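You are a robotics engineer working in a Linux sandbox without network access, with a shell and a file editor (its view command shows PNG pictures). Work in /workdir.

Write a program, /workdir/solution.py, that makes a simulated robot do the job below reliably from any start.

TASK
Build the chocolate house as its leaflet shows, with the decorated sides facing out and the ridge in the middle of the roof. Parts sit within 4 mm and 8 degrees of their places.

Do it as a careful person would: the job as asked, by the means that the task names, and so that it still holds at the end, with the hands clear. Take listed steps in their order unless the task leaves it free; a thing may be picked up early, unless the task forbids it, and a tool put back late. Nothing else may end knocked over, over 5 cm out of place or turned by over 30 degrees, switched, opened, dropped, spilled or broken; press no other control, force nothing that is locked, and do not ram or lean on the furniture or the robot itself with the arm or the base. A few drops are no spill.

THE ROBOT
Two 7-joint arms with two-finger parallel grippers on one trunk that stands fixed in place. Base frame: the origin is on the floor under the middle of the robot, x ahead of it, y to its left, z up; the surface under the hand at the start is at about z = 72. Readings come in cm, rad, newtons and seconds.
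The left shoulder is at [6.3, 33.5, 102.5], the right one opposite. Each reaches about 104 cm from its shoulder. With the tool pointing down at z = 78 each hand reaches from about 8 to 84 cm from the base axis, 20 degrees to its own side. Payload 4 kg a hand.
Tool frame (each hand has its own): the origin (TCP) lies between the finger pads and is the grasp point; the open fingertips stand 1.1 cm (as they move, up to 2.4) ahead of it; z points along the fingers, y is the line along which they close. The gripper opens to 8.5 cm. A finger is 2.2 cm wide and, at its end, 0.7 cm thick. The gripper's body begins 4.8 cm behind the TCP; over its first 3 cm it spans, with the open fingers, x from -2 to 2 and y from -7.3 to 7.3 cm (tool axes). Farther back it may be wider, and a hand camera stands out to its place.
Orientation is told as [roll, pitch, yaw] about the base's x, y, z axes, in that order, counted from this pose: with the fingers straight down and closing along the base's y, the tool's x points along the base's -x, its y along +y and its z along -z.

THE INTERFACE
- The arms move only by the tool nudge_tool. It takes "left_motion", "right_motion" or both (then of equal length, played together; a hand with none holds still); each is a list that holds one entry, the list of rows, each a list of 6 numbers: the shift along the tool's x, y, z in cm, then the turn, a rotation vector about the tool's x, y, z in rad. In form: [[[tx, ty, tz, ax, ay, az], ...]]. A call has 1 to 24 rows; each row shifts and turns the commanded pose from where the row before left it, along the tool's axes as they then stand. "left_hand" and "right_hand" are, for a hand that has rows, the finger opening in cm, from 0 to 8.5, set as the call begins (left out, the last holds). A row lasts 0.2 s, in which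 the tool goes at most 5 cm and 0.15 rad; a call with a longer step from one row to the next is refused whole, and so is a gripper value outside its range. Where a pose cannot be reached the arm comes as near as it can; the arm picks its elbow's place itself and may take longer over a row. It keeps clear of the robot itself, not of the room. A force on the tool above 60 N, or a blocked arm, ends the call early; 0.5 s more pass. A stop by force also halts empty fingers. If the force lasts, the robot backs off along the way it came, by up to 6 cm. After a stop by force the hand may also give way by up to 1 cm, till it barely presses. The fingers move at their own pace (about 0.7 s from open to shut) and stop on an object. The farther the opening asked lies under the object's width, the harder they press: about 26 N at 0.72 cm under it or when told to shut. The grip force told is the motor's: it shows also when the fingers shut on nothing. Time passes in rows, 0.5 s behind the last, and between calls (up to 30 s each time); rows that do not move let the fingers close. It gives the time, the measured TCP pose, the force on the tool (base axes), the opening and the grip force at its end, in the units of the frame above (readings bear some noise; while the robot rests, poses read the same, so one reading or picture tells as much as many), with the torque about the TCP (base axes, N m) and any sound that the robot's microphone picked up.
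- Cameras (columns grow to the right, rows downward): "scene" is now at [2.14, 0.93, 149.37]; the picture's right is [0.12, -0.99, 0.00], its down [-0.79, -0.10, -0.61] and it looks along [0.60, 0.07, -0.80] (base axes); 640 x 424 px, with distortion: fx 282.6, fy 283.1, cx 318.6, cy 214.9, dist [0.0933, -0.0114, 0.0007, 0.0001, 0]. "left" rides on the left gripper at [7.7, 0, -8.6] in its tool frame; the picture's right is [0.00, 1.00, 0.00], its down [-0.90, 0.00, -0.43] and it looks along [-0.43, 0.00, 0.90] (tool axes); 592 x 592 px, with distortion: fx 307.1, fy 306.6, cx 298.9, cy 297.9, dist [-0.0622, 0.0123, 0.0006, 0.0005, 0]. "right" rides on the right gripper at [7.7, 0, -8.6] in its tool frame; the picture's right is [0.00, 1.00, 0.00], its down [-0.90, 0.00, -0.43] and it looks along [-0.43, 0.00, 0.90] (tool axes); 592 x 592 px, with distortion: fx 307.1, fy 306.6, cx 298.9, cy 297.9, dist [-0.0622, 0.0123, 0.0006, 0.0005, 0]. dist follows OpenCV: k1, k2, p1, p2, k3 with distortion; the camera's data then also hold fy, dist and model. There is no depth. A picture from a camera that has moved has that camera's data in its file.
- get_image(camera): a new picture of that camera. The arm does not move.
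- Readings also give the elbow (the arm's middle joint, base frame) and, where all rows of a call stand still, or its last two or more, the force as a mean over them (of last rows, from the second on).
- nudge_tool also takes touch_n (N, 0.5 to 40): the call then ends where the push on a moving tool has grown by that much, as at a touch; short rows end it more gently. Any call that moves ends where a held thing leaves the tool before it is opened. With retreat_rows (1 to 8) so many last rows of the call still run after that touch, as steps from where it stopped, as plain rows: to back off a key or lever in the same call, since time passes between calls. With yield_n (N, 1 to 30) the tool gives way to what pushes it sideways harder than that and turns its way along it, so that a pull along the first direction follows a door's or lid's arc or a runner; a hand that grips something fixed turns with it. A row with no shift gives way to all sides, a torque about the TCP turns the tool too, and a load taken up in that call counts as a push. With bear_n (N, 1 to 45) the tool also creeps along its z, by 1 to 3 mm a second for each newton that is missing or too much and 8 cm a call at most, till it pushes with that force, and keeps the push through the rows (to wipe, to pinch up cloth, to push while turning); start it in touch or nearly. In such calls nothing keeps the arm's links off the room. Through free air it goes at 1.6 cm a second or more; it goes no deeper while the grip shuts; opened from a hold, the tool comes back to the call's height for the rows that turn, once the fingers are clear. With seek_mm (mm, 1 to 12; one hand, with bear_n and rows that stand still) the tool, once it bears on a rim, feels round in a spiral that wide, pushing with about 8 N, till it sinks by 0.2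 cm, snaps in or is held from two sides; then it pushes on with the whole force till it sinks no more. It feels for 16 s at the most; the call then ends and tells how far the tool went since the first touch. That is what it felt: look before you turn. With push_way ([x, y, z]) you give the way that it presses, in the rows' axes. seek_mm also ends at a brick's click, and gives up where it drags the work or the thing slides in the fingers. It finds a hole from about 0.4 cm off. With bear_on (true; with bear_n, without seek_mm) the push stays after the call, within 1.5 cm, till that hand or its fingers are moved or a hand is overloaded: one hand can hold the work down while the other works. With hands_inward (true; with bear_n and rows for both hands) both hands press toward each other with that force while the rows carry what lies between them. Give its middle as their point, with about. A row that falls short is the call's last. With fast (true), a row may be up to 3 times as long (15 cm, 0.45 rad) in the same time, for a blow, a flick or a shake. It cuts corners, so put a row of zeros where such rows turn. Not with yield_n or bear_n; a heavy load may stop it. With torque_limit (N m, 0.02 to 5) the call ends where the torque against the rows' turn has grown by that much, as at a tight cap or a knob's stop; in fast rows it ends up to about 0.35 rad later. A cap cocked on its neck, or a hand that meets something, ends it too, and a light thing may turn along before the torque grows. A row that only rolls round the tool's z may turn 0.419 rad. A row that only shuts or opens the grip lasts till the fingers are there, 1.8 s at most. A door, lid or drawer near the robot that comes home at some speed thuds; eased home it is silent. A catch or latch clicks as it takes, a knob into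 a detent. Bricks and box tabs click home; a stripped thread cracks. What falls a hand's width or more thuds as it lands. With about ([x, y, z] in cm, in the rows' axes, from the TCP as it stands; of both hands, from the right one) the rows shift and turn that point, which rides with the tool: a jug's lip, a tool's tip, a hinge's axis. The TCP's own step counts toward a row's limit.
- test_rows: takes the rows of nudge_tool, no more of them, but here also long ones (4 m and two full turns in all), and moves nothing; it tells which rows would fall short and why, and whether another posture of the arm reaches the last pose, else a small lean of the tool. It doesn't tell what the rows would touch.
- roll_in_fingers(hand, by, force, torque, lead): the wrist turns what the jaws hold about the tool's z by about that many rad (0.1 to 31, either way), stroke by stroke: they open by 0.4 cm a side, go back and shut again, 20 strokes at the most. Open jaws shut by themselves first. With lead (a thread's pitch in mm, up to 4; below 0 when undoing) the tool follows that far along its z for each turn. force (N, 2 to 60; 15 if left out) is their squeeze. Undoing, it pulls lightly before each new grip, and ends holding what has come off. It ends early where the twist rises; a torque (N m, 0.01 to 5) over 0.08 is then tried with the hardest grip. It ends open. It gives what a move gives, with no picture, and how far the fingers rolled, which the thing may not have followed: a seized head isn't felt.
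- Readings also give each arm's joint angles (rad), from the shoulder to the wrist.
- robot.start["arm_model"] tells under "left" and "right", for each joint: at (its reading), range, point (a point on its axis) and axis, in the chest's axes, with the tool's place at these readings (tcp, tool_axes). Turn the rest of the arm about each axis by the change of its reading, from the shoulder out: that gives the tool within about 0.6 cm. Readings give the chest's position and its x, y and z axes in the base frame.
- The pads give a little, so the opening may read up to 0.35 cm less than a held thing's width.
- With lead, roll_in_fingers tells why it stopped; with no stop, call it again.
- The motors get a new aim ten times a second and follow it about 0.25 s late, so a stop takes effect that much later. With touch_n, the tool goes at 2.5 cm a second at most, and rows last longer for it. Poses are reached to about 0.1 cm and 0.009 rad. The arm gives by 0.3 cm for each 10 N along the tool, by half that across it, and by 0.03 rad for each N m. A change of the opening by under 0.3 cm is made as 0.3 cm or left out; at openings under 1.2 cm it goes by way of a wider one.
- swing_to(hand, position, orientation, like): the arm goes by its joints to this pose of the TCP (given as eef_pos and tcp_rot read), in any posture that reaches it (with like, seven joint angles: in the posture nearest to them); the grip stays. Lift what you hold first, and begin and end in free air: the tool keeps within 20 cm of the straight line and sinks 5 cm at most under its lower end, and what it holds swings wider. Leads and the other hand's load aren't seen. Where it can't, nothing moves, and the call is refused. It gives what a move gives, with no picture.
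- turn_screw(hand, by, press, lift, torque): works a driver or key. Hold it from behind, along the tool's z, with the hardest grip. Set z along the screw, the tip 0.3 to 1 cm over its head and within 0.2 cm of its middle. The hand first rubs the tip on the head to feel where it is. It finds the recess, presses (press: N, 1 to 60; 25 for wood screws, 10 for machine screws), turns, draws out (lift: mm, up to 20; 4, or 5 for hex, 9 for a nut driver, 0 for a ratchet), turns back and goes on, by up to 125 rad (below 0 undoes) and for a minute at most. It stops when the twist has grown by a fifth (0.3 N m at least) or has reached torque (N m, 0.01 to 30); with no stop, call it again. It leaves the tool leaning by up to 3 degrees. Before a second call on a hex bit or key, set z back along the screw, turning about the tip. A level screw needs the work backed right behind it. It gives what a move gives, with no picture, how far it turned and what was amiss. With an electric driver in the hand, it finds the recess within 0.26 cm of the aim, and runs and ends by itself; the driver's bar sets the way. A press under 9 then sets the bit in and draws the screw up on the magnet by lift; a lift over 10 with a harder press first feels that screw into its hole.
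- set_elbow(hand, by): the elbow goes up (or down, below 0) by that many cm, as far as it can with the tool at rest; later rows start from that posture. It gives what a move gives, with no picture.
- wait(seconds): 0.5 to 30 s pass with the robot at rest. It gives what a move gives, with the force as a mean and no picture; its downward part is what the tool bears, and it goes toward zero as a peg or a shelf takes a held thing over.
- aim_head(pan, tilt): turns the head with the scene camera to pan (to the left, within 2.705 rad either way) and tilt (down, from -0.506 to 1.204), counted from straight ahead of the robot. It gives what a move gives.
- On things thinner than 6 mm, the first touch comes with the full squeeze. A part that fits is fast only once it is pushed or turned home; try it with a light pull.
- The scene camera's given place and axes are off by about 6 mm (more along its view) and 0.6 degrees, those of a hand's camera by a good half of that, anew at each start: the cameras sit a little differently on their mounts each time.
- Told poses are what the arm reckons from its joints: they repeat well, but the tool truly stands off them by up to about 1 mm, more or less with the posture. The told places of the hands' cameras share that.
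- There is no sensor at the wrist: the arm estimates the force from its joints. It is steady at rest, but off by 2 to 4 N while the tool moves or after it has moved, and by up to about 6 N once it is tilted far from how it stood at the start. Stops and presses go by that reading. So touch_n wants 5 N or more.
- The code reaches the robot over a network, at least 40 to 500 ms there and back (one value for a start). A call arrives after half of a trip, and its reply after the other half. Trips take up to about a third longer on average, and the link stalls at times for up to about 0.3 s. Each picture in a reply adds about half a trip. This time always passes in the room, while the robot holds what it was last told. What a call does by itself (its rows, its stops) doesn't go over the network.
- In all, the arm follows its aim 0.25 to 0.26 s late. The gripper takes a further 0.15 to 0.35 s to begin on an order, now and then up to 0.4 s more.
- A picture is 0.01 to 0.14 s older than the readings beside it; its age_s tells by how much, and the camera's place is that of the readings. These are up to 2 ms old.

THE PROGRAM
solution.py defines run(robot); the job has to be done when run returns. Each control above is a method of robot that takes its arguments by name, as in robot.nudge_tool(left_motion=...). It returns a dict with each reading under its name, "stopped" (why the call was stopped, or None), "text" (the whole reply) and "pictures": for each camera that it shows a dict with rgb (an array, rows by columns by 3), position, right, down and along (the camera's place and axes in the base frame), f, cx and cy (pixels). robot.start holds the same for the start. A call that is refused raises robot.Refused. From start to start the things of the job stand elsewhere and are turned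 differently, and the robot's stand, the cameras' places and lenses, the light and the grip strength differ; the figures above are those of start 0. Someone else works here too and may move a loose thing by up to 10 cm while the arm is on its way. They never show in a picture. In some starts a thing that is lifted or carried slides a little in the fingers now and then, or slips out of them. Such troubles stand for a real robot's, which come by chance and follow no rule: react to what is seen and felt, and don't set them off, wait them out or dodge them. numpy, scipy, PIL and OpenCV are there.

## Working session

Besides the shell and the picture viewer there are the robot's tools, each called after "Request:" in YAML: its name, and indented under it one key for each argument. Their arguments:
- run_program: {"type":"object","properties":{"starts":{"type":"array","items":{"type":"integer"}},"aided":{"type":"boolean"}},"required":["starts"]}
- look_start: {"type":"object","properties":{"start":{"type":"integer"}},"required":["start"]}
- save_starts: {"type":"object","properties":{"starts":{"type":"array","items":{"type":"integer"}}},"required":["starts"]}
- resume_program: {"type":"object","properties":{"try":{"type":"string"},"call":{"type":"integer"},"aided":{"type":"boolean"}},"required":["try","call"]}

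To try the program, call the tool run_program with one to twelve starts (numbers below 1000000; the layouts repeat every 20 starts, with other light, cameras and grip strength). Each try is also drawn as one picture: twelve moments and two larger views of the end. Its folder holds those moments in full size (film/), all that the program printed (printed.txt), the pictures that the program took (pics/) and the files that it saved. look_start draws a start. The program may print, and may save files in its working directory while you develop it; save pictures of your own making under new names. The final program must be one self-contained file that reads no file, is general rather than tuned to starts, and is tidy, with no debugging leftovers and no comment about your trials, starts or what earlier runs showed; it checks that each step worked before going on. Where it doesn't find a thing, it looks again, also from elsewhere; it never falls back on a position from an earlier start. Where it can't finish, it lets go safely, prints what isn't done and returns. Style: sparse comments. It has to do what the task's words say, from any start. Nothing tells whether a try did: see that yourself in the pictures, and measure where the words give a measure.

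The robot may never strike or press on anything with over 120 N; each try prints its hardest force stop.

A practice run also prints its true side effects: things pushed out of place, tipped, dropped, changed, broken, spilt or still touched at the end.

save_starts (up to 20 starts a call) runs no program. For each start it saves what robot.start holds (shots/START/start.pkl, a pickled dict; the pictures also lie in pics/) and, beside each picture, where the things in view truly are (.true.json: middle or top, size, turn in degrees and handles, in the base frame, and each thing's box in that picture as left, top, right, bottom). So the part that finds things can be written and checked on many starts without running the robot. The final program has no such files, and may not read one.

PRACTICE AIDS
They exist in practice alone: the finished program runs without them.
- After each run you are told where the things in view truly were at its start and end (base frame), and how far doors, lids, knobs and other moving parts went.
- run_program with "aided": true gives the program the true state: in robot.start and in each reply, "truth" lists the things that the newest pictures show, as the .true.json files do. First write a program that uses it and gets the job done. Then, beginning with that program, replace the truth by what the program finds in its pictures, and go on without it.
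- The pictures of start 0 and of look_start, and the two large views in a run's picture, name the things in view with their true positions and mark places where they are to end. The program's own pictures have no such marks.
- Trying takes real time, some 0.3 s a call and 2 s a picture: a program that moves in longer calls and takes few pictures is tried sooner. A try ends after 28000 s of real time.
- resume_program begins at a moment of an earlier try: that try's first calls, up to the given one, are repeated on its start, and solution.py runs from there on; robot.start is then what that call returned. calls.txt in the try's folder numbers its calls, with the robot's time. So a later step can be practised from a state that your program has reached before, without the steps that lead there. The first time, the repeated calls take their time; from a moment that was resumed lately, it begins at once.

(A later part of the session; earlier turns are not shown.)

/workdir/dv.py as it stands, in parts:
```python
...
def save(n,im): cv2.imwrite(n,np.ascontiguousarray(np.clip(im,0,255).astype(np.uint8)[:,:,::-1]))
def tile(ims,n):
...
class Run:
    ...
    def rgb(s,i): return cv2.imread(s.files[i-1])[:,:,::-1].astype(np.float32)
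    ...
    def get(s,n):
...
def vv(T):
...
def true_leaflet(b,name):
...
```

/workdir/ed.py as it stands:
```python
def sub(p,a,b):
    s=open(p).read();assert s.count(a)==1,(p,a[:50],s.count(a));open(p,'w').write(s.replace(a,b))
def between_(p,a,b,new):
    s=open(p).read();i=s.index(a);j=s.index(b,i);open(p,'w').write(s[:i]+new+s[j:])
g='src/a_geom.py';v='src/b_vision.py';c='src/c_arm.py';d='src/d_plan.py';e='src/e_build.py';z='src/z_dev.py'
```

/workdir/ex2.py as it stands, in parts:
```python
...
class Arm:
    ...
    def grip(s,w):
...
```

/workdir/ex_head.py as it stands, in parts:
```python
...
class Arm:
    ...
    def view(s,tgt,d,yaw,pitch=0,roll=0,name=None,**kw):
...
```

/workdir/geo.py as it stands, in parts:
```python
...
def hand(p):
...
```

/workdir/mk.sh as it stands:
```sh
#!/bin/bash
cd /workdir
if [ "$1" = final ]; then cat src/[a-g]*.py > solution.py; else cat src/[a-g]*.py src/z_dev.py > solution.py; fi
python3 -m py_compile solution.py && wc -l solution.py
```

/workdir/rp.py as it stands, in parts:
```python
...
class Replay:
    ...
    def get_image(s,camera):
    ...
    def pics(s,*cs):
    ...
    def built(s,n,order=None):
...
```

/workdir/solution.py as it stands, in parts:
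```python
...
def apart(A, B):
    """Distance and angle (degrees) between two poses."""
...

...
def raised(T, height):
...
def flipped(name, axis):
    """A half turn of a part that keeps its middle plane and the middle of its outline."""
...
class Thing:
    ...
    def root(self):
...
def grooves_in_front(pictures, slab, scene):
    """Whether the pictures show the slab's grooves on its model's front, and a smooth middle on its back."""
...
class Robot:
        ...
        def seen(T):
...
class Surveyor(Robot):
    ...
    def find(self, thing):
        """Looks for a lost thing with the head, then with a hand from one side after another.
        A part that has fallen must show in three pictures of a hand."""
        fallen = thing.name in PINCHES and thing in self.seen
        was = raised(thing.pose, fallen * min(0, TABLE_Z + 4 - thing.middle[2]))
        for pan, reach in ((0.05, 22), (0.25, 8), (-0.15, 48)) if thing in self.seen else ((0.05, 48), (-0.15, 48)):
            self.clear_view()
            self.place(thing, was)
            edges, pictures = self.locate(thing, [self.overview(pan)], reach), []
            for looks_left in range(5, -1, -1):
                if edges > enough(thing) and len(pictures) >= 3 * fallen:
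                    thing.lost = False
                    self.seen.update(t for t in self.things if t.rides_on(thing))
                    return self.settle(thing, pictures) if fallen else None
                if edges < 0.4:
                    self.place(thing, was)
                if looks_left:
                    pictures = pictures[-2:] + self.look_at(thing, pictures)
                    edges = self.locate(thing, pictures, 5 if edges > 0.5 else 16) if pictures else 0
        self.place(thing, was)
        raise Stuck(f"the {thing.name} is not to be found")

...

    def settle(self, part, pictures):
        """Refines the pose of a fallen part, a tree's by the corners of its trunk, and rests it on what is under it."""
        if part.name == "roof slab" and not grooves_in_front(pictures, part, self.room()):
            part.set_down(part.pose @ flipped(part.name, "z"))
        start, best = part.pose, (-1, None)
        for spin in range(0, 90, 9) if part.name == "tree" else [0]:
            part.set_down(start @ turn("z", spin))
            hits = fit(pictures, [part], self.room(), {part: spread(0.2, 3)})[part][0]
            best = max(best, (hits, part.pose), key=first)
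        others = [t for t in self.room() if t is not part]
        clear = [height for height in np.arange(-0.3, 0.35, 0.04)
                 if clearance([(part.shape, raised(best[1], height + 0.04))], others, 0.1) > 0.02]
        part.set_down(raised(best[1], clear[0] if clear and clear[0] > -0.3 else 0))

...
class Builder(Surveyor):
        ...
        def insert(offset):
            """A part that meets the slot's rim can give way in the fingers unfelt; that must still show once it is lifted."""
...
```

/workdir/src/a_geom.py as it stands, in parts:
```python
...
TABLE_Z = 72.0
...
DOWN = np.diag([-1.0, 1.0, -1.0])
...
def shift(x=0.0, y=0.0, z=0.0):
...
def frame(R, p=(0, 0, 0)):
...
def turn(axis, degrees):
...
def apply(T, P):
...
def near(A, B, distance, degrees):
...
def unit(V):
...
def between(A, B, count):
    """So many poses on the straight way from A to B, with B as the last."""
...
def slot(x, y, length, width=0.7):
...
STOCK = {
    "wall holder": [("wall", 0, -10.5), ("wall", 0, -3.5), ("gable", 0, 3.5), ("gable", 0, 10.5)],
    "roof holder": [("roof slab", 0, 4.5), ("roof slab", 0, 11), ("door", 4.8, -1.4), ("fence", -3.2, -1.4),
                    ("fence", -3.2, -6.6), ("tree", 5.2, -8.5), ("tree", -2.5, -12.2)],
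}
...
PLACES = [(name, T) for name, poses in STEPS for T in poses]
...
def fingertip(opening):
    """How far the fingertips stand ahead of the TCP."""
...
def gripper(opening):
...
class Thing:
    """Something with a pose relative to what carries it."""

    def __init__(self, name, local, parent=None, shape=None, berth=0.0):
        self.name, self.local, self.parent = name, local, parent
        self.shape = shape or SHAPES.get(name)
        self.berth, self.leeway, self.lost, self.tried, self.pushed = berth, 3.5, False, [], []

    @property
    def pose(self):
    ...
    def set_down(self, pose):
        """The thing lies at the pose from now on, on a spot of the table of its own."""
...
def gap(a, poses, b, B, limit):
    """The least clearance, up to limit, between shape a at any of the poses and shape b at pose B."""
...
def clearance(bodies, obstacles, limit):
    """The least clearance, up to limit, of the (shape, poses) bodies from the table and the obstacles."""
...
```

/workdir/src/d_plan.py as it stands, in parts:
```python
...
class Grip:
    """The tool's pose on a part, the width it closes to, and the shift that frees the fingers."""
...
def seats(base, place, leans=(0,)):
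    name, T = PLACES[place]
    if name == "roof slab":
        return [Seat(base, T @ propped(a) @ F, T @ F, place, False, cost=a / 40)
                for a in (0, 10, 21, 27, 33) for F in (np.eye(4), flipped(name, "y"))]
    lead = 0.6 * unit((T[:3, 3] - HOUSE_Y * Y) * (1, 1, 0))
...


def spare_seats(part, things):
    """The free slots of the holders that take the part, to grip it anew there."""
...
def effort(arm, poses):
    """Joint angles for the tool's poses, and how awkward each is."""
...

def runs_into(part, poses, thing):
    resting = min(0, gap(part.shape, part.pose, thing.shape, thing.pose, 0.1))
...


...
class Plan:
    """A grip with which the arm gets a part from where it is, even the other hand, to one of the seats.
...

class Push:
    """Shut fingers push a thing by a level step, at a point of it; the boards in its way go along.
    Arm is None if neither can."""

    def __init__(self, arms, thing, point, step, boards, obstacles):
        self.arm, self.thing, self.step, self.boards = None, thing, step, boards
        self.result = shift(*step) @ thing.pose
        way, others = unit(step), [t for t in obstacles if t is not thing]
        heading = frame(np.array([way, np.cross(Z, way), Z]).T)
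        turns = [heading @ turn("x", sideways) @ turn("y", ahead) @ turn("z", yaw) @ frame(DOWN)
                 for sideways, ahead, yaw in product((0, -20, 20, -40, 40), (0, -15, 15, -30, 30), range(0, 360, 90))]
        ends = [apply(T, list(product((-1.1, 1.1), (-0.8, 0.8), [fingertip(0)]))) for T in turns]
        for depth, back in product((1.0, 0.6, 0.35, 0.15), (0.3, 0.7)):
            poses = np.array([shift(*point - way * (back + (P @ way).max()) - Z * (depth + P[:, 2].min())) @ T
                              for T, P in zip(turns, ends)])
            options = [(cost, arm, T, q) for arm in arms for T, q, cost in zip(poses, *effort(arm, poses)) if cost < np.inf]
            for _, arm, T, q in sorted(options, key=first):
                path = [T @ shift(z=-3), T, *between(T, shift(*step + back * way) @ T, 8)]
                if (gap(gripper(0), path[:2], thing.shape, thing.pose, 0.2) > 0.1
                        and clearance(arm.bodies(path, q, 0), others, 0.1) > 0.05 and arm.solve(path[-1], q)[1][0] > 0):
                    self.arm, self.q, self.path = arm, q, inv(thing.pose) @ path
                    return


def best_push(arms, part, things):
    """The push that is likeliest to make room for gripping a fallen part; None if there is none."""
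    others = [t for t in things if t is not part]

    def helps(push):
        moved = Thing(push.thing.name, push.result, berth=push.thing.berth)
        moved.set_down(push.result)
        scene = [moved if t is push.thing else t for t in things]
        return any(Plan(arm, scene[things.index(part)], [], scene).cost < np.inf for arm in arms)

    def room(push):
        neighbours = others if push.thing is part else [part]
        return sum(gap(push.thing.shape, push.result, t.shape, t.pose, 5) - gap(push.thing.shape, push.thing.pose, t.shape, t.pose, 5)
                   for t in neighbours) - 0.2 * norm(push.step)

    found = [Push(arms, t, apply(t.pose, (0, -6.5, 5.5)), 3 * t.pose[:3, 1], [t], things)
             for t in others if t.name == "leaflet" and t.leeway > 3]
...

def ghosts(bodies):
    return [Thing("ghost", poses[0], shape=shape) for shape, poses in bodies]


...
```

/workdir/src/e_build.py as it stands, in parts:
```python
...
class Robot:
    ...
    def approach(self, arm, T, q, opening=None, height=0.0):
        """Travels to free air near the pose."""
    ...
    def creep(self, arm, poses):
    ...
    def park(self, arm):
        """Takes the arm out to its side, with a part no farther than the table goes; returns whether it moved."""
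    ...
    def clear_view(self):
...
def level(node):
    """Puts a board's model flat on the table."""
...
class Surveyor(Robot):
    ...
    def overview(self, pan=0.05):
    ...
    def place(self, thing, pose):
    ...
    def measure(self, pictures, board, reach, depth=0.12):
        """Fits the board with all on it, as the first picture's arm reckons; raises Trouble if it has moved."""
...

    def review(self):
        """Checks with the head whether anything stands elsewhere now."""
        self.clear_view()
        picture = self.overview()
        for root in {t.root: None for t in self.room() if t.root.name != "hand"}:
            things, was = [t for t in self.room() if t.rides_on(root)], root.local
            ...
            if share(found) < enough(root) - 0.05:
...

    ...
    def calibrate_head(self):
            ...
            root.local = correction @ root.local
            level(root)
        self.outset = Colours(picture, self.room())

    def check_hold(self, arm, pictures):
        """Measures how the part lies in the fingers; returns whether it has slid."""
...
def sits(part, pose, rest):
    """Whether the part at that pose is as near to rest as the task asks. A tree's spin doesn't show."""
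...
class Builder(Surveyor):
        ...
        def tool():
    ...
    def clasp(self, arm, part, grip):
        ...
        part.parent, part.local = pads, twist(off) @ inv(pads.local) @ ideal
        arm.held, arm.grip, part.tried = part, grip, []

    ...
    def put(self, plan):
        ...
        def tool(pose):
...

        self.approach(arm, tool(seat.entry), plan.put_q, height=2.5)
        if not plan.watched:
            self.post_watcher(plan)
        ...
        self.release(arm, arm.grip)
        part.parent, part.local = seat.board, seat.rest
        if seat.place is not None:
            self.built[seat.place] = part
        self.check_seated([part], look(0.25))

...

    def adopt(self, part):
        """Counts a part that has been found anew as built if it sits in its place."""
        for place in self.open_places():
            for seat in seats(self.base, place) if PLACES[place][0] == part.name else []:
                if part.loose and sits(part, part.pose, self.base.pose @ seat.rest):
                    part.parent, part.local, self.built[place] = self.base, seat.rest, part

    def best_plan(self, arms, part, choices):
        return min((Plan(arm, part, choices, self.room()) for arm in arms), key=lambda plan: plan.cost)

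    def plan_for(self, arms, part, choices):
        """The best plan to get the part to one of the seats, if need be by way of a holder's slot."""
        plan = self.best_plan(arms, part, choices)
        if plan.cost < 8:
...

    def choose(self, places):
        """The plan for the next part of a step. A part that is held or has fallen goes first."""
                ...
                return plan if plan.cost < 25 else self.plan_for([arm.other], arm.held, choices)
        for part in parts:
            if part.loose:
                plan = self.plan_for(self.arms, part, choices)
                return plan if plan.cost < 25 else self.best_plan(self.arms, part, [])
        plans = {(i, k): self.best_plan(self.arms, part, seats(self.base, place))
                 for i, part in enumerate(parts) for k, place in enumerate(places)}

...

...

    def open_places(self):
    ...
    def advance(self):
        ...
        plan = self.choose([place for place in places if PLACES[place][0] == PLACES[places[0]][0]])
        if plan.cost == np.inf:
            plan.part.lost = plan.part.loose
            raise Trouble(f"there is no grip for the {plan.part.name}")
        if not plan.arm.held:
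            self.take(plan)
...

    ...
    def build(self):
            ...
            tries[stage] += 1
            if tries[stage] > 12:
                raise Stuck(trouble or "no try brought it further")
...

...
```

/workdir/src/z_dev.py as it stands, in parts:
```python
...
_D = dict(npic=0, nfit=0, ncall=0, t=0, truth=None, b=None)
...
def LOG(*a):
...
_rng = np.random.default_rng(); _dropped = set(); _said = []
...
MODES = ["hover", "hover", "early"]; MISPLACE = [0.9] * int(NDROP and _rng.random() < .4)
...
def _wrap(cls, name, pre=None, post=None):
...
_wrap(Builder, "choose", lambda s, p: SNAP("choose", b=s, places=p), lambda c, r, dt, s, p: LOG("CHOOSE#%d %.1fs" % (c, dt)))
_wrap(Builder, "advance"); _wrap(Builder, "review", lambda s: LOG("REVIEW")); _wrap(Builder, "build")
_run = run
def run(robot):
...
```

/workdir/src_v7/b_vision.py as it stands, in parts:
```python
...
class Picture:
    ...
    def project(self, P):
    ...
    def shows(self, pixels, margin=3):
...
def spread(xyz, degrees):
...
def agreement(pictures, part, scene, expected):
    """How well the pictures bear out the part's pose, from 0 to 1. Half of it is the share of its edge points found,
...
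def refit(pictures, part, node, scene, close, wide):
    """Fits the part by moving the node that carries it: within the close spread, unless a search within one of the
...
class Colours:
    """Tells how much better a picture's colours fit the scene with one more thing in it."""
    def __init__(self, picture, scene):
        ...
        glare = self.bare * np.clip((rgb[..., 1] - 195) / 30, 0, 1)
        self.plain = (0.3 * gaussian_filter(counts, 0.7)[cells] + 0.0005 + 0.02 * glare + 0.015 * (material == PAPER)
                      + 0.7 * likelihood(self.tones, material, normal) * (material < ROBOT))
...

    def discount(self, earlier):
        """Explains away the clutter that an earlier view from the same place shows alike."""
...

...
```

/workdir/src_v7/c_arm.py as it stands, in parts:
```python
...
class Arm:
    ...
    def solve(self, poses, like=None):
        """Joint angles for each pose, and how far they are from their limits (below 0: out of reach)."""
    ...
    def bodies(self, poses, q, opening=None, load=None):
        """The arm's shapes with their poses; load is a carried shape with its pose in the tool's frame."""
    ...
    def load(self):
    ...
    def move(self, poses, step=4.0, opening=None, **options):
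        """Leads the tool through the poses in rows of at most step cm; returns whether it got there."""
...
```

```bash
cd /workdir && export OMP_NUM_THREADS=1 && cat > e1.py <<'E'
from ed import *
between_(d,"class Push","def ghosts",'''class Push:
    """Shut fingers push a thing by a level step, at a point of it; the boards go along. The tool's path is given
    in the thing's frame. Arm is None if neither can do it."""

    def __init__(self, arms, thing, point, step, boards, obstacles):
        self.arm, self.thing, self.step, self.boards = None, thing, step, boards
        self.result = shift(*step) @ thing.pose
        way, others = unit(step), [t for t in obstacles if t is not thing]
        heading = frame(np.array([way, np.cross(Z, way), Z]).T)
        turns = [heading @ turn("x", sideways) @ turn("y", ahead) @ turn("z", yaw) @ frame(DOWN)
                 for sideways, ahead, yaw in product((0, -20, 20, -40, 40), (0, -15, 15, -30, 30), range(0, 360, 90))]
        corners = [apply(T, list(product((-1.1, 1.1), (-0.8, 0.8), [fingertip(0)]))) for T in turns]
        for depth, back in product((1.0, 0.6, 0.35, 0.15), (0.3, 0.7)):
            poses = np.array([shift(*point - way * (back + (P @ way).max()) - Z * (depth + P[:, 2].min())) @ T
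                              for T, P in zip(turns, corners)])
            options = [(cost, arm, T, q) for arm in arms for T, q, cost in zip(poses, *effort(arm, poses)) if cost < np.inf]
            for _, arm, T, q in sorted(options, key=first):
                end = shift(*step + back * way) @ T
                path = [T @ shift(z=-3), T, *between(T, end, 8), end @ shift(z=-3)]
                if (gap(gripper(0), path[:2], thing.shape, thing.pose, 0.2) > 0.1
                        and clearance(arm.bodies(path, q, 0), others, 0.2) > 0.1 and arm.solve(end, q)[1][0] > 0):
                    self.arm, self.q, self.path = arm, q, inv(thing.pose) @ path
                    return


def best_push(arms, part, things, view):
    """The push that is likeliest to make room for gripping a fallen part; None if there is none.
    The part stays where the view shows the table."""
    others = [t for t in things if t is not part]

    def helps(push):
        moved = copy(push.thing)
        moved.set_down(push.result)
        scene = [moved if t is push.thing else t for t in things]
        return any(Plan(arm, scene[things.index(part)], [], scene).cost < np.inf for arm in arms)

    def gain(push):
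        before, after = (sum(gap(push.thing.shape, T, t.shape, t.pose, 5) for t in (others if push.thing is part else [part]))
                         for T in (push.thing.pose, push.result))
        return after - before - 0.2 * norm(push.step)

    found = [Push(arms, t, apply(t.pose, (0, -6.5, 5.5)), 3 * t.pose[:3, 1], [t], things)
             for t in others if t.name == "leaflet" and t.leeway > 3 and beside(part, t)]
    points = apply(part.pose, part.shape.points)
    ways = [k * unit(axis * (1, 1, 0)) for axis in part.pose[:3, :3].T if abs(axis[2]) < 0.75 for k in (-1, 1)]
    for way in (way for way in ways if way @ part.pushed > -0.7):
        line = points[abs((points - part.middle) @ np.cross(way, Z)) < 0.7]
        for length in (2, 3, 5, 8, 11, 14):
            path = between(part.pose, shift(*way * length) @ part.pose, 2 * length)
            met = [t for t in others if runs_into(part, path, t)]
            if any(t.name not in ("base", *STOCK) or length > t.leeway for t in met) or view.strange(points + way * length):
                break
            found.append(Push(arms, part, line[(line @ way).argmin()], way * length, met, things))
            if not found[-1].arm:
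                break
    found = sorted((push for push in found if push.arm), key=lambda push: norm(push.step) * (push.thing is part))
    return next(filter(helps, found), None) or max(found, key=gain, default=None)


''')
sub(d,"def runs_into(",'''def beside(part, thing):
    """Whether the thing is near enough to be in the way of a hand at the part."""
    return gap(part.shape, part.pose, thing.shape, thing.pose, 8) < 8


def runs_into(''')
sub(g,"self.berth, self.leeway, self.lost, self.tried, self.pushed = berth, 3.5, False, [], []","self.berth, self.leeway = berth, 3.5\n        self.lost, self.tried, self.pushed = False, [], np.zeros(3)")
sub(g,'''    """Something with a pose relative to what carries it."""''','''    """Something with a pose relative to what carries it. The robot keeps its berth from it, and pushes it
    by no more than its leeway."""''')
sub(v,'''        self.plain = (0.3 *''','''        self.foreign = self.bare & ~table & (glare < 0.5)
        self.plain = (0.3 *''')
sub(v,'''    def discount(''','''    def strange(self, P):
        """Whether clutter or the floor shows under the points, in place of the table or the known things."""
        pixels = np.rint(self.picture.project(P * (1, 1, 0) + TABLE_Z * Z)).astype(int)
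        return not self.picture.shows(pixels).all() or self.foreign[pixels[:, 1], pixels[:, 0]].mean() > 0.2

    def discount(''')
sub(e,'''        for part in parts:
            if part.loose:
                plan = self.plan_for(self.arms, part, choices)
                return plan if plan.cost < 25 else self.best_plan(self.arms, part, [])
''','''        if any(part.loose for part in parts):
            return self.retrieval(parts, choices)
''')
sub(e,'''    def choose(self''','''    def retrieval(self, parts, choices):
        """The plan for one of the like parts that lies loose, or else for one that stands in its way."""
        for part in (t for t in parts if t.loose):
            plan = self.plan_for(self.arms, part, choices)
            if plan.cost >= 25:
                plan = self.best_plan(self.arms, part, [])
            if plan.cost < np.inf:
                return plan
        free = [seat for seat in choices if gap(part.shape, [seat.pose, seat.entry], part.shape, part.pose, 1) >= 1]
        twins = [self.best_plan(self.arms, t, free) for t in parts if free and not t.loose and beside(part, t)]
        return min([plan, *twins], key=lambda plan: plan.cost)

    def choose(self''')
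sub(e,'''        if plan.cost == np.inf:
            plan.part.lost = plan.part.loose
''','''        if plan.cost == np.inf:
            if plan.part.loose:
                self.make_room(plan.part)
''')
sub(e,'''    def adopt(''','''    def make_room(self, part):
        """Pushes a fallen part, or what is in the way, aside; the part has to be looked for anew then."""
        push = best_push(self.arms, part, self.room(), self.outset)
        try:
            if push:
                self.shove(push)
        finally:
            part.lost = True

    def shove(self, push):
        arm, thing = push.arm, push.thing
        self.park(arm.other)
        self.approach(arm, thing.pose @ push.path[0], push.q, 0.0, 5)
        if thing.loose:
            self.measure([arm.picture()], thing.root, 0.4)
        above, start, *_, end, _ = thing.pose @ push.path
        self.creep(arm, [above, start])
        arm.move(end, step=0.3, touch_n=10)
        self.place(thing, shift(*(arm.pose - end)[:2, 3]) @ push.result)
        thing.pushed = unit(push.step)
        for board in push.boards:
            board.leeway -= norm(push.step)
        back = shift(*-0.5 * thing.pushed) @ arm.pose
        arm.move([back, back @ shift(z=-3)], step=0.5)
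        self.review()

    def adopt(''')
between_(e,"    def adopt(","    def best_plan",'''    def adopt(self, part):
        """A part that has been found anew may sit in its place in the house, or in a holder's slot."""
        choices = [seat for place in self.open_places() if PLACES[place][0] == part.name for seat in seats(self.base, place)]
        for seat in choices + spare_seats(part, self.room()):
            if part.loose and sits(part, part.pose, seat.board.pose @ seat.rest):
                self.lodge(part, seat)

    def lodge(self, part, seat):
        part.parent, part.local = seat.board, seat.rest
        if seat.place is not None:
            self.built[seat.place] = part

''')
sub(e,'''        part.parent, part.local = seat.board, seat.rest
        if seat.place is not None:
            self.built[seat.place] = part
        self.check_seated''','''        self.lodge(part, seat)
        self.check_seated''')
sub(e,"arm.held, arm.grip, part.tried = part, grip, []","arm.held, arm.grip, part.tried, part.pushed = part, grip, [], np.zeros(3)")
sub(e,'''        self.approach(arm, tool(seat.entry), plan.put_q, height=2.5)
        if not plan.watched:''','''        post = arm.other.pose
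        self.approach(arm, tool(seat.entry), plan.put_q, height=2.5)
        if not plan.watched or not near(arm.other.pose, post, 1, 4):''')
sub(e,"tries[stage] > 12","tries[stage] > 16")
sub(e,'''            level(root)
        self.outset''','''            level(root)
        self.review(picture)
        self.outset''')
sub(e,'''    def review(self):
        """Checks with the head whether anything stands elsewhere now."""
        self.clear_view()
        picture = self.overview()
''','''    def review(self, picture=None):
        """Checks with the head whether anything stands elsewhere now."""
        if not picture:
            self.clear_view()
            picture = self.overview()
''')
sub(z,'lambda s: LOG("REVIEW")','lambda s, *a: LOG("REVIEW"), lambda c, r, dt, s, *a: [print("REVIEW lost", t.name, end="; ") for t in s.things if t.lost]')
sub(z,'_run = run','_wrap(Builder, "shove", lambda s, p: print("[%d] PUSH" % _D["ncall"], p.thing.name, p.step[:2], [t.name for t in p.boards], end="; ") or LOG("PUSH", p.thing.name, p.step))\n_run = run')
E
python e1.py; cat > g36.py <<'E'
from dv import *
ims=[]
for d in sorted(glob.glob('runs/018*/snaps.pkl')+glob.glob('runs/017*/snaps.pkl'))[::2]:
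    r=Run(d.split('/')[1])
    n=next(n for n,(t,x) in r.snaps.items() if t=='locate' and dict(x['@dict'])['thing']['name']=='ridge');k=r.get(n);b=k['b'];p=k['pictures'][0]
    true_leaflet(b,d.split('/')[1]);c=Colours(p,b.room());im=p.rgb.copy();im[c.foreign]=im[c.foreign]*.4+(0,0,150);ims.append(im[110:290,150:510])
save('v/a.png',tile(ims,3))
E
python g36.py
```

```text
(no output)
```

View /workdir/v/a.png

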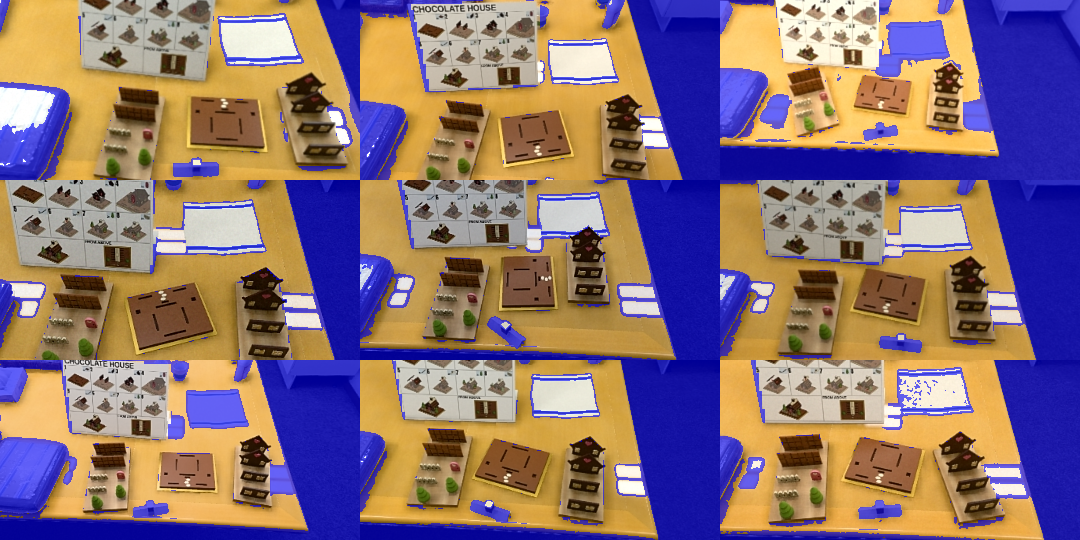

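```bash
cd /workdir && export OMP_NUM_THREADS=1 && cat > e1.py <<'E'
from ed import *
between_(e,"    def check_hold(","        if refit(pictures, arm.held",'''    def check_hold(self, arm, pictures):
        """Measures how the part lies in the fingers; returns whether it has slid. The pads don't square a plate
        of which they hold only the rim."""
        pads = arm.held.parent
        was, P = pads.local, apply(arm.load[1], arm.held.shape.points)
        depth = fingertip(arm.grip.width) - P[abs(P[:, 0]) < 1.1, 2].min(initial=9)
        aside, askew = (0.1, 2) if arm.grip.width < 1 and depth < 1.1 else (0.05, 0.05)
        close, *wide = (spread((by, aside, by), (askew, degrees, askew)) for by, degrees in ((0.07, 0.8), (0.3, 2), (0.7, 7), (0.5, 25)))
''')
E
python e1.py; python g30.py; cat > g37.py <<'E'
from rp import *
r=Replay('024_start667');b=r.b;r.built(3);arm=b.arms[1];g=[t for t in b.things if t.name=='gable'][1]
arm.hand.shape=gripper(.6);ims=[]
pads=Thing('pads',shift(z=fingertip(.6)-1.2),arm.hand);p0=pads.local
arm.grip=Grip(np.array([-.5,0,6.8]),unit(np.array([-.1,0,-1])),Y,.6,Z)
g.parent=pads;g.local=inv(pads.local)@inv(arm.grip.pose);arm.held=g
for c in (129,132,152,188,191,235,245,248,251,255):
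    P=r.pics(c,c+1);b.measure(P,b.base,.6);s=b.check_hold(arm,P)
    print(c,s,'%.2f'%agreement(P,g,b.room(),0),vv(inv(p0)@pads.local),'| vs seat',vv(inv(b.base.pose@PLACES[3][1])@g.pose))
E
python g37.py
```

```text
255 0.73 [-0.19 -0.    0.47] [0.  0.4 0. ] 0.75 [-0.19  0.02  0.46] [0.8 0.8 0.5] | vs seat [-0.03  0.03  0.11] [-0.9  0.7  0.2]
251 0.70 [-0.08 -0.11  0.5 ] [ 0.  -0.1  0. ] 0.86 [-0.12  0.01  0.51] [1.5 0.5 0.1] | vs seat [-0.08 -0.09  1.37] [-1.   1.2  0.1]
248 0.70 [-0.1  -0.07  0.65] [ 0.  -0.3 -0. ] 0.79 [-0.05 -0.    0.57] [1.1 0.1 0.1] | vs seat [-0.03  0.07  0.6 ] [-0.9  0.1  0.2]
245 0.51 [-0.09 -0.26  0.13] [ 0.  -0.1 -0. ] 0.82 [-0.14  0.01  0.08] [3.6 1.  0.3] | vs seat [-1.21 -4.11  4.  ] [-3.4  0.6  0.2]
235 0.57 [-0.14 -0.25  0.09] [ 0.   0.9 -0. ] 0.64 [-0.16  0.02  0.06] [3.6 1.6 0.4] | vs seat [ 0.41 -0.22  1.27] [-3.9  0.6  0.2]
191 0.59 [-0.08 -0.26  0.02] [0. 3. 0.] 0.60 [-0.09 -0.05  0.02] [3.  3.8 0.5] | vs seat [-0.12 -0.3   1.3 ] [-2.8  1.2 -0.1]
188 0.53 [ 0.03 -0.27  0.18] [ 0.  2. -0.] 0.76 [-0.06  0.01  0.02] [ 3.6  3.8 -0. ] | vs seat [-1.28 -3.97  4.01] [-3.5  1.2  0.5]
152 0.46 [-0.24 -0.2   0.3 ] [0.  3.3 0. ] 0.63 [-0.07  0.    0.03] [5.2 3.8 0.5] | vs seat [-0.21 -0.55  1.58] [-5.   0.5  0.2]
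132 0.47 [-0.24 -0.16  0.33] [0.  3.8 0. ] 0.59 [0.02 0.   0.06] [5.4 4.5 0.3] | vs seat [-0.37 -0.65  1.68] [-5.3  1.2  0.1]
129 0.39 [-0.26 -0.17  0.44] [0.  3.4 0. ] 0.79 [ 0.06 -0.03  0.15] [4.9 3.7 0. ] | vs seat [-0.57 -4.79  1.6 ] [-5.1 -2.4  0.3]
129 True 0.40 [ 2.34 -0.17  0.23] [ 0.   3.9 -0. ] | vs seat [-2.83 -4.13  3.7 ] [-0.1 -2.2  0. ]
132 False 0.37 [ 2.37 -0.17  0.23] [ 0.   3.5 -0. ] | vs seat [-2.41  0.06  3.83] [0.1 0.2 0. ]
152 False 0.38 [ 2.4  -0.17  0.2 ] [ 0.   3.5 -0. ] | vs seat [-2.48  0.11  3.75] [0.2 0.2 0.3]
188 True 0.51 [ 0.08 -0.27  2.44] [0.1 1.8 0. ] | vs seat [-1.1  -3.65  3.85] [ 0.  -0.8  0.2]
191 False 0.51 [ 0.08 -0.22  2.36] [1.3 2.4 0.4] | vs seat [-0.03 -0.17  1.22] [-1.2 -0.2 -0.1]
235 False 0.55 [-0.   -0.1   2.33] [3.4 1.6 0.5] | vs seat [ 0.27 -0.23  1.27] [-3.7  0.6 -0. ]
245 False 0.82 [-0.05 -0.08  2.31] [3.5 1.  0.3] | vs seat [-1.31 -4.1   4.01] [-3.3  0.6  0.1]
248 True 0.82 [-0.11 -0.03  2.82] [1.2 0.1 0.2] | vs seat [0.01 0.05 0.6 ] [-1.   0.2  0.1]
251 False 0.78 [-0.12 -0.03  2.81] [1.5 0.4 0.1] | vs seat [-0.08 -0.09  1.34] [-1.   1.1  0.1]
255 False 0.62 [-0.14  0.    2.79] [0.8 0.4 0.6] | vs seat [-0.03  0.02  0.05] [-1.   0.3  0.2]
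```

```bash
cd /workdir && export OMP_NUM_THREADS=1 && cat > e1.py <<'E'
from ed import *
between_(e,"    def check_hold(","        return not near(was, pads.local",'''    def check_hold(self, arm, pictures):
        """Measures how the part lies in the fingers; returns whether it has slid. A plate can hang askew once
        the pads hold only its rim."""
        pads = arm.held.parent
        was = pads.local

        def by_rim():
            P = apply(arm.load[1], arm.held.shape.points)
            return arm.grip.width < 1 and P[abs(P[:, 0]) < 1.1, 2].min(initial=9) > fingertip(arm.grip.width) - 1.1

        def attempt(askew):
            aside, tilt = (0.15, 3) if askew else (0.05, 0.05)
            close, *wide = (spread((by, aside, by), (tilt, degrees, tilt))
                            for by, degrees in ((0.07, 0.8), (0.3, 2), (0.7, 7), (0.5, 25)))
            pads.local = was
            return refit(pictures, arm.held, pads, self.room(), close, wide), pads.local

        fits = [(0.35, was), attempt(by_rim())]
        if fits[1][0] < 0.55 and arm.grip.width < 1:
            agrees, local = attempt(True)
            fits.append((agrees * by_rim() - 0.1, local))
        pads.local = max(fits, key=first)[1]
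''')
E
python e1.py; python g37.py
```

```text
129 True 0.78 [ 0.06 -0.14  2.35] [5.2 3.8 0.2] | vs seat [-0.52 -4.82  1.63] [-5.3 -2.3  0.1]
132 False 0.55 [ 0.05 -0.12  2.33] [5.4 4.3 0.4] | vs seat [-0.3  -0.64  1.66] [-5.3  1.   0. ]
152 False 0.55 [ 0.02 -0.12  2.3 ] [5.2 3.9 0.5] | vs seat [-0.24 -0.56  1.57] [-5.   0.6  0.2]
188 False 0.78 [-0.01 -0.08  2.28] [3.7 3.8 0. ] | vs seat [-1.28 -3.97  4.  ] [-3.5  1.2  0.4]
191 False 0.67 [-0.    0.02  2.27] [5.8 5.  0.6] | vs seat [-0.31 -0.55  1.33] [-5.7  2.4  0. ]
235 True 0.60 [-0.15 -0.06  2.28] [3.7 1.7 0.3] | vs seat [ 0.4  -0.22  1.3 ] [-4.   0.8  0.2]
245 False 0.85 [-0.15 -0.07  2.29] [3.6 1.2 0.2] | vs seat [-1.23 -4.1   4.04] [-3.4  0.9  0.2]
248 True 0.83 [-0.12 -0.03  2.82] [1.2 0.1 0.2] | vs seat [0.01 0.05 0.6 ] [-1.   0.2  0.1]
251 False 0.78 [-0.12 -0.03  2.81] [1.5 0.4 0.1] | vs seat [-0.08 -0.09  1.34] [-1.   1.1  0.1]
255 False 0.78 [-0.17  0.    2.73] [0.8 0.6 0.6] | vs seat [-0.03  0.02  0.1 ] [-1.   0.5  0.2]
```

```bash
cd /workdir && cat > x_res.py <<'E'

_i0 = Builder.__init__
def _init(s, robot):
    for h in ("left", "right"): robot.start["pictures"][h] = robot.r.get_image(camera=h)["pictures"][h]; _D["npic"] += 1
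    _i0(s, robot)
    for k in range(5):
        t = next(t for t in s.things if t.name == PLACES[k][0] and t not in s.built.values()); t.parent, t.local, s.built[k] = s.base, PLACES[k][1], t
    slab = [t for t in s.things if t.name == "roof slab"][1]; s.things.remove(slab); _D["slab"] = slab
Builder.__init__ = _init
def _add(c, r, dt, s):
    slab = _D["slab"]; slab.set_down(raised(slab.pose, 1.5)); slab.lost = True; s.seen.add(slab); s.things.insert(3, slab)
_wrap(Builder, "calibrate_head", None, _add)
E
./mk.sh; cat x_res.py >> solution.py
```

```text
2145 solution.py
```

Request:
resume_program:
  try: "024_start688"
  call: 198
  aided: true

```text
start 688: the program ran to its end; ended at 1148 s after 284 calls; force stops 0; side effects: none; picture: runs/029_start688/film.png
truly, at the start (base frame, cm): chocolate house base middle [58.2, -4.4, 72.8], turned -90.0 degrees; chocolate gable middle [68.3, -30.6, 78.0], turned -99.0 degrees; chocolate gable middle [61.4, -29.5, 78.0], turned -99.0 degrees; chocolate wall middle [54.5, -28.5, 75.6], turned -99.0 degrees; chocolate wall middle [47.5, -27.5, 75.6], turned -99.0 degrees; chocolate door middle [52.7, 20.4, 75.3], turned -84.0 degrees; chocolate tree middle [45.7, 19.3, 76.4], turned -84.0 degrees; chocolate tree middle [41.2, 26.6, 76.4], turned -84.0 degrees; chocolate fence middle [51.9, 28.4, 74.7], turned -84.0 degrees; chocolate fence middle [46.7, 27.8, 74.7], turned -84.0 degrees; chocolate roof slab middle [64.8, 26.5, 76.2], turned -84.0 degrees; chocolate roof slab middle [58.3, 25.8, 76.2], turned -84.0 degrees; chocolate ridge middle [40.9, 8.3, 74.2], turned -168.0 degrees; roof holder middle [53.6, 25.3, 72.8], turned -84.0 degrees; wall holder middle [57.9, -29.0, 72.8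], turned -99.0 degrees; chocolate house leaflet middle [84.9, 25.4, 85.3], turned -93.0 degrees
truly, at the end (base frame, cm): chocolate house base middle [58.3, -4.4, 72.8], turned -90.0 degrees; chocolate gable middle [55.5, -4.4, 78.0], turned -90.0 degrees; chocolate wall middle [60.3, -8.5, 75.6], turned 0.0 degrees; chocolate door middle [54.4, -4.4, 75.3], turned -90.0 degrees; chocolate tree middle [55.7, -12.6, 76.4], turned 90.0 degrees; chocolate tree middle [55.6, 3.8, 76.4], turned 0.0 degrees; chocolate fence middle [51.3, 0.8, 74.7], turned 90.0 degrees; chocolate fence middle [51.4, -9.6, 74.7], turned 90.0 degrees; chocolate roof slab middle [60.2, -1.8, 80.7], turned 0.0 degrees; chocolate roof slab middle [60.4, -6.9, 80.7], turned 0.0 degrees; chocolate ridge middle [60.2, -4.3, 84.8], turned 90.0 degrees; wide stock bag middle [52.0, 56.0, 76.0], turned 86.0 degrees; roof holder middle [53.6, 25.3, 72.8], turned -84.0 degrees; green tea sachet middle [50.6, 71.9, 72.3], turned 111.0 degrees; wall holder middle [57.9, -29.0, 72.8], turned -99.0 degrees; tub lid middle [47.1, 80.5, 77.4], turned 127.0 degrees
[67] PUSH leaflet [ 3.   -0.13] ['leaflet']; [75] advance: there is no grip for the roof slab
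[96] travel: the roof slab slipped out of the fingers
REVIEW lost roof slab; DEV built 12 calls 282 pics 102 sim 1148s real 699s cpu 205s
```

```bash
cd /workdir && grep -E "^\[(6[0-9]|7[0-9]|8[0-9]|9[0-9]|1[0-6][0-9]) " runs/029_start688/log.txt | grep -E "TAKE|PUT|FOUND|TROUBLE|PUSH|DONE|REVIEW|CHOOSE" | cut -c1-220; grep -E "^\[(9[0-6]) " runs/029_start688/log.txt | cut -c1-220
```

```text
[67 594s] FOUND roof slab [69.44 27.44 73.1 ] [-0.28 -0.03 -0.96] [-0.96 -0.07  0.28] TRUE off [-0.06  0.04 -0.  ] yaw -85.0/94 tilt 106/74
[67 594s] CHOOSE#183 9.0s
[67 594s] PUSH leaflet [ 3.   -0.13  0.  ]
[71 623s] REVIEW
[75 630s] TROUBLE in advance there is no grip for the roof slab
[83 662s] FOUND roof slab [69.42 27.42 73.26] [-0.22 -0.02 -0.97] [ 0.97  0.07 -0.22] TRUE off [-0.08  0.02  0.16] yaw -85.0/-86 tilt 106/103
[83 662s] CHOOSE#244 1.7s
[83 662s] TAKE#245 roof slab left cost 3.4 lean 0  at [66.9  27.24 74.1 ] grip [ 0.   -1.49  2.65] [0. 1. 0.] [0. 0. 1.] q [ 0.07  1.3   0.01  0.55 -0.05  1.51 -1.7 ] -> [ 0.12  0.96 -0.17  1.45 -0.95  0.8   0.49]
[94 698s] PUT#256 roof slab base [-4.6   2.    5.43] q [ 0.12  0.96 -0.17  1.45 -0.95  0.8   0.49] FACE 0.80
[96 702s] TROUBLE in travel the roof slab slipped out of the fingers
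[96 702s] REVIEW
[111 747s] FOUND roof slab [69.58 26.88 73.18] [-0.25 -0.02 -0.97] [-0.96 -0.1   0.25] TRUE off [-0.12 -0.02  0.18] yaw -84.0/96 tilt 106/76
[111 747s] CHOOSE#315 2.3s
[111 747s] TAKE#316 roof slab left cost 4.8 lean 0  at [72.19 27.14 72.76] grip [ 0.05 -1.61  2.65] [-0.14  0.99  0.  ] [-0. -0. -1.] q [ 0.01  1.33 -0.01  0.5  -0.16  1.55 -1.68] -> [ 0.1   0.95 -0.08  1.65  1.7  -0.84 
[122 783s] PUT#327 roof slab base [-4.66  2.    5.55] q [ 0.1   0.95 -0.08  1.65  1.7  -0.84  0.99] FACE 0.89
[139 816s] DONE roof slab TRUE off [ 0.09  0.01 -0.05] yaw 0.0/-180 tilt 135/45
[139 816s] CHOOSE#381 2.0s
[139 816s] TAKE#382 ridge left cost 0.9 lean 0  at [40.77  8.35 72.  ] grip [0.   0.   5.18] [ 0.  0. -1.] [-1. -0. -0.] q [ 0.55  0.69 -0.09  1.92  0.11  0.54  0.64] -> [ 0.58  0.99 -0.06  0.8   0.05  1.35  2.52]
[150 844s] PUT#393 ridge base [0.   2.   8.95] q [ 0.58  0.99 -0.06  0.8   0.05  1.35  2.52] FACE 0.88
[166 868s] DONE ridge TRUE off [-0.06 -0.05  0.01] yaw 90.0/-90 tilt 0/0
[166 868s] CHOOSE#439 3.6s
[166 868s] TAKE#440 tree left cost 0.9 lean 0  at [41.19 26.57 73.66] grip [-0.04  0.26  3.05] [ 0.02 -0.14 -0.99] [0.99 0.16 0.  ] q [ 0.12  0.69 -0.02  2.02 -0.08  0.57 -0.32] -> [ 0.47  0.89 -0.01  1.48 -0.16  0.69 -2
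[90 692s]     nudge l 9 [70.58 27.53 78.1 ] d [ 0.02 -0.05 -4.09] err [-0.07  0.08  0.04] 0.3 q [ 0.09  1.31  0.12  0.42 -0.14  1.64 -1.68] w 8.53 F [-0.4, 0.9, 0.8] 
[91 692s]  fit#253 [35] 0.75  slab 79/97 | spot [-0.01  0.02 -0.27] [-0.1  0.   0. ]
[91 692s]  fit#254 [35] 0.73  slab 77/97 | spot [-0.01  0.02 -0.27] [-0.   0.1  0. ]
[91 692s]  fit#255 [35] 0.78  slab 82/97 | spot [-0.  0. -0.] [-0.  0.  0.]
[92 695s]     nudge l 8 [69.87 27.4  74.7 ] d [-0.73 -0.13 -3.41] err [ 0.02 -0.    0.01] 0.6 q [ 0.1   1.3   0.12  0.55 -0.14  1.51 -1.68] w 8.53 F [-1.2, 0.9, 0.8] 
[93 697s]     nudge l 4 [69.9  27.42 74.76] d [0. 0. 0.] err [0.03 0.02 0.06] 0.0 q [ 0.1   1.3   0.12  0.55 -0.14  1.51 -1.68] w 6.85 F [-1.2, 1.0, 1.0] 
[94 698s]     nudge l 3 [69.82 27.42 76.3 ] d [0.  0.  1.5] err [-0.08  0.    0.04] 0.1 q [ 0.1   1.28  0.12  0.56 -0.14  1.53 -1.68] w 6.85 F [-0.9, 1.2, -1.4] 
[94 698s] PUT#256 roof slab base [-4.6   2.    5.43] q [ 0.12  0.96 -0.17  1.45 -0.95  0.8   0.49] FACE 0.80
[94 698s]   travel#257 left [60.15 -0.49 88.3 ] q [ 0.13  0.85 -0.14  1.43 -0.9   0.89  0.38]
[95 700s]     nudge l 2 [69.86 27.43 78.65] d [0.  0.  2.5] err [ 0.04  0.01 -0.15] 0.2 q [ 0.1   1.26  0.12  0.52 -0.14  1.59 -1.69] w 5.12 F [-1.3, 0.1, 0.5] stopped in row 2 (left hand): the held thing left the tool; 
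[96 702s] TROUBLE in travel the roof slab slipped out of the fingers
[96 702s] REVIEW
```

View /workdir/runs/029_start688/film.png

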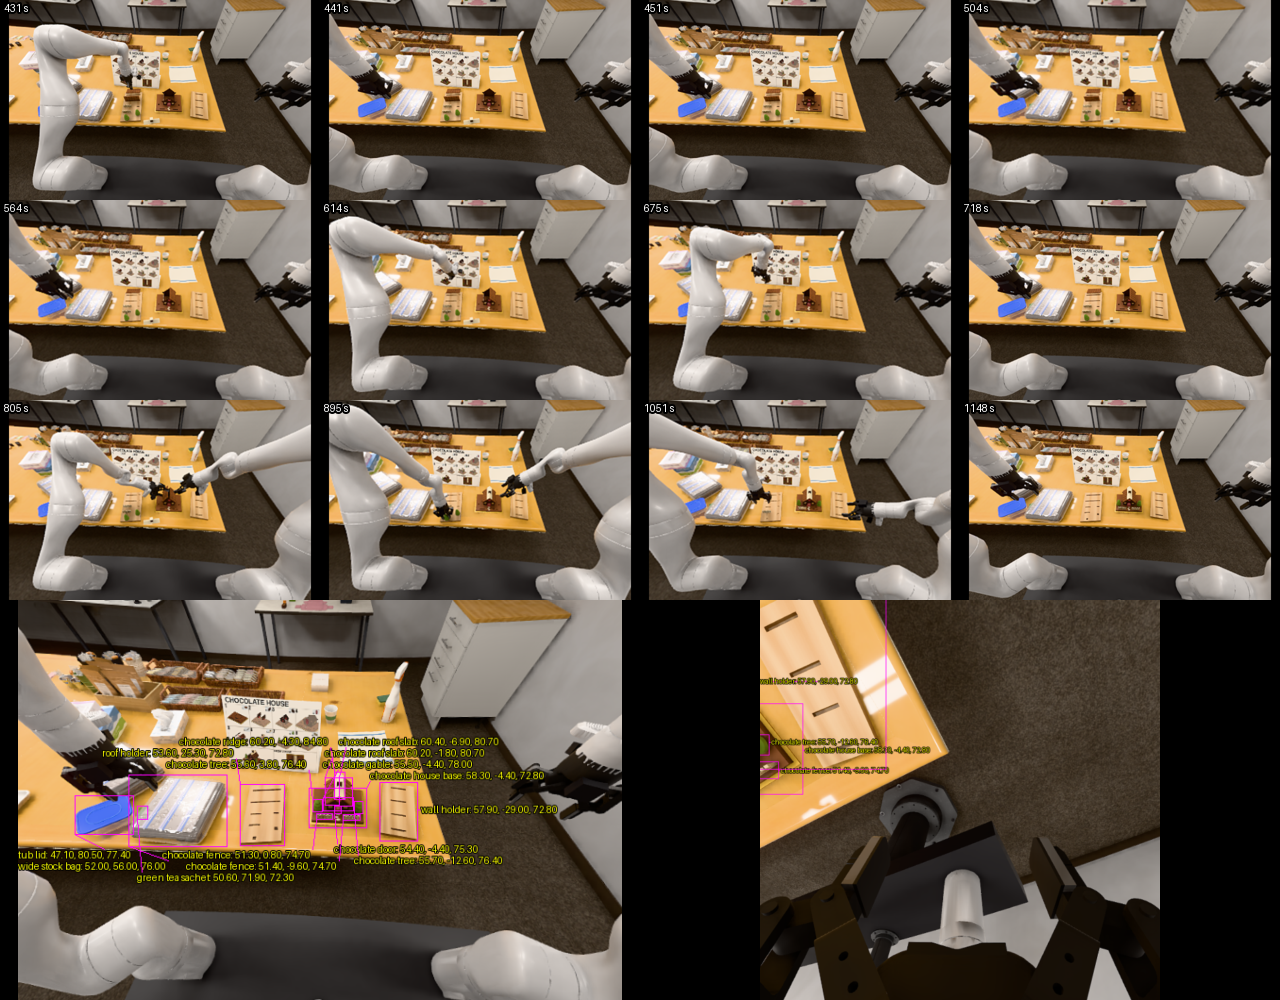

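```bash
cd /workdir && export OMP_NUM_THREADS=1 && cat > e1.py <<'E'
from ed import *
sub(e,"self.settle(thing, pictures) if fallen","self.settle(thing, pictures, was) if fallen")
sub(e,'''    def settle(self, part, pictures):
        """Refines the pose of a fallen part, a tree's by the corners of its trunk, and rests it on what is under it."""
        if part.name == "roof slab" and not grooves_in_front(pictures, part, self.room()):
            part.set_down(part.pose @ flipped(part.name, "z"))
''','''    def settle(self, part, pictures, was):
        """Refines the pose of a fallen part, a tree's by the corners of its trunk, and rests it on what is under it.
        A slab's ends look alike; they are taken to have changed their way least."""
        if part.name == "roof slab":
            if not grooves_in_front(pictures, part, self.room()):
                part.set_down(part.pose @ flipped(part.name, "z"))
            if part.pose[:3, 0] @ was[:3, 0] < 0:
                part.set_down(part.pose @ flipped(part.name, "y"))
''')
sub(d,'''cost=a / 40)
                for a in (0, 10, 21, 27, 33) for F in (np.eye(4), flipped(name, "y"))]''','''cost=a / 40 + cost)
                for a in (0, 10, 21, 27, 33) for F, cost in ((np.eye(4), 0), (flipped(name, "y"), 3))]''')
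sub(z,"_run = run",'''MOVE = 0
def _move(s, p):
    if _D.setdefault("moveat", _rng.integers(0, 11)) != len(s.built) or _D.get("moved") or not MOVE: return
    _D["moved"] = 1; t = p.part.root if _rng.random() < .6 and p.part.root.shape else s.base
    for k in range(200):
        a, r = _rng.uniform(0, 6.3), _rng.uniform(4, 10); T = shift(r * np.cos(a), r * np.sin(a)) @ t.local @ turn("z", _rng.uniform(-20, 20))
        if all(gap(t.shape, T, o.shape, o.pose, 2) >= 2 for o in s.room() if o.root is not t) and 42 < T[0, 3] < 66: break
    print("[%d] MOVE" % _D["ncall"], t.name, apart(t.local, T)[0].round(1), end="; "); t.local = T
_wrap(Builder, "take", _move)
_run = run''')
E
python e1.py; ./mk.sh; cat >> solution.py <<'E'
DROP_AT = {5, 6}; MODES = ["early"]; MOVE = 1
E
grep -n "def niches" -A5 src/d_plan.py
```

```text
2158 solution.py
158:def niches(part, base, things):
159-    """The poses in which the part would rest in the house or in a holder, where no other is."""
160-    found = [seat for place, (name, _) in enumerate(PLACES) if name == part.name for seat in seats(base, place) if not seat.cost]
161-    poses = [seat.board.pose @ seat.rest for seat in found + spare_seats(part, things)]
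162-    return [T for T in poses if all(norm(apply(T, part.shape.centre) - t.middle) > 2 for t in things)]
163-
```

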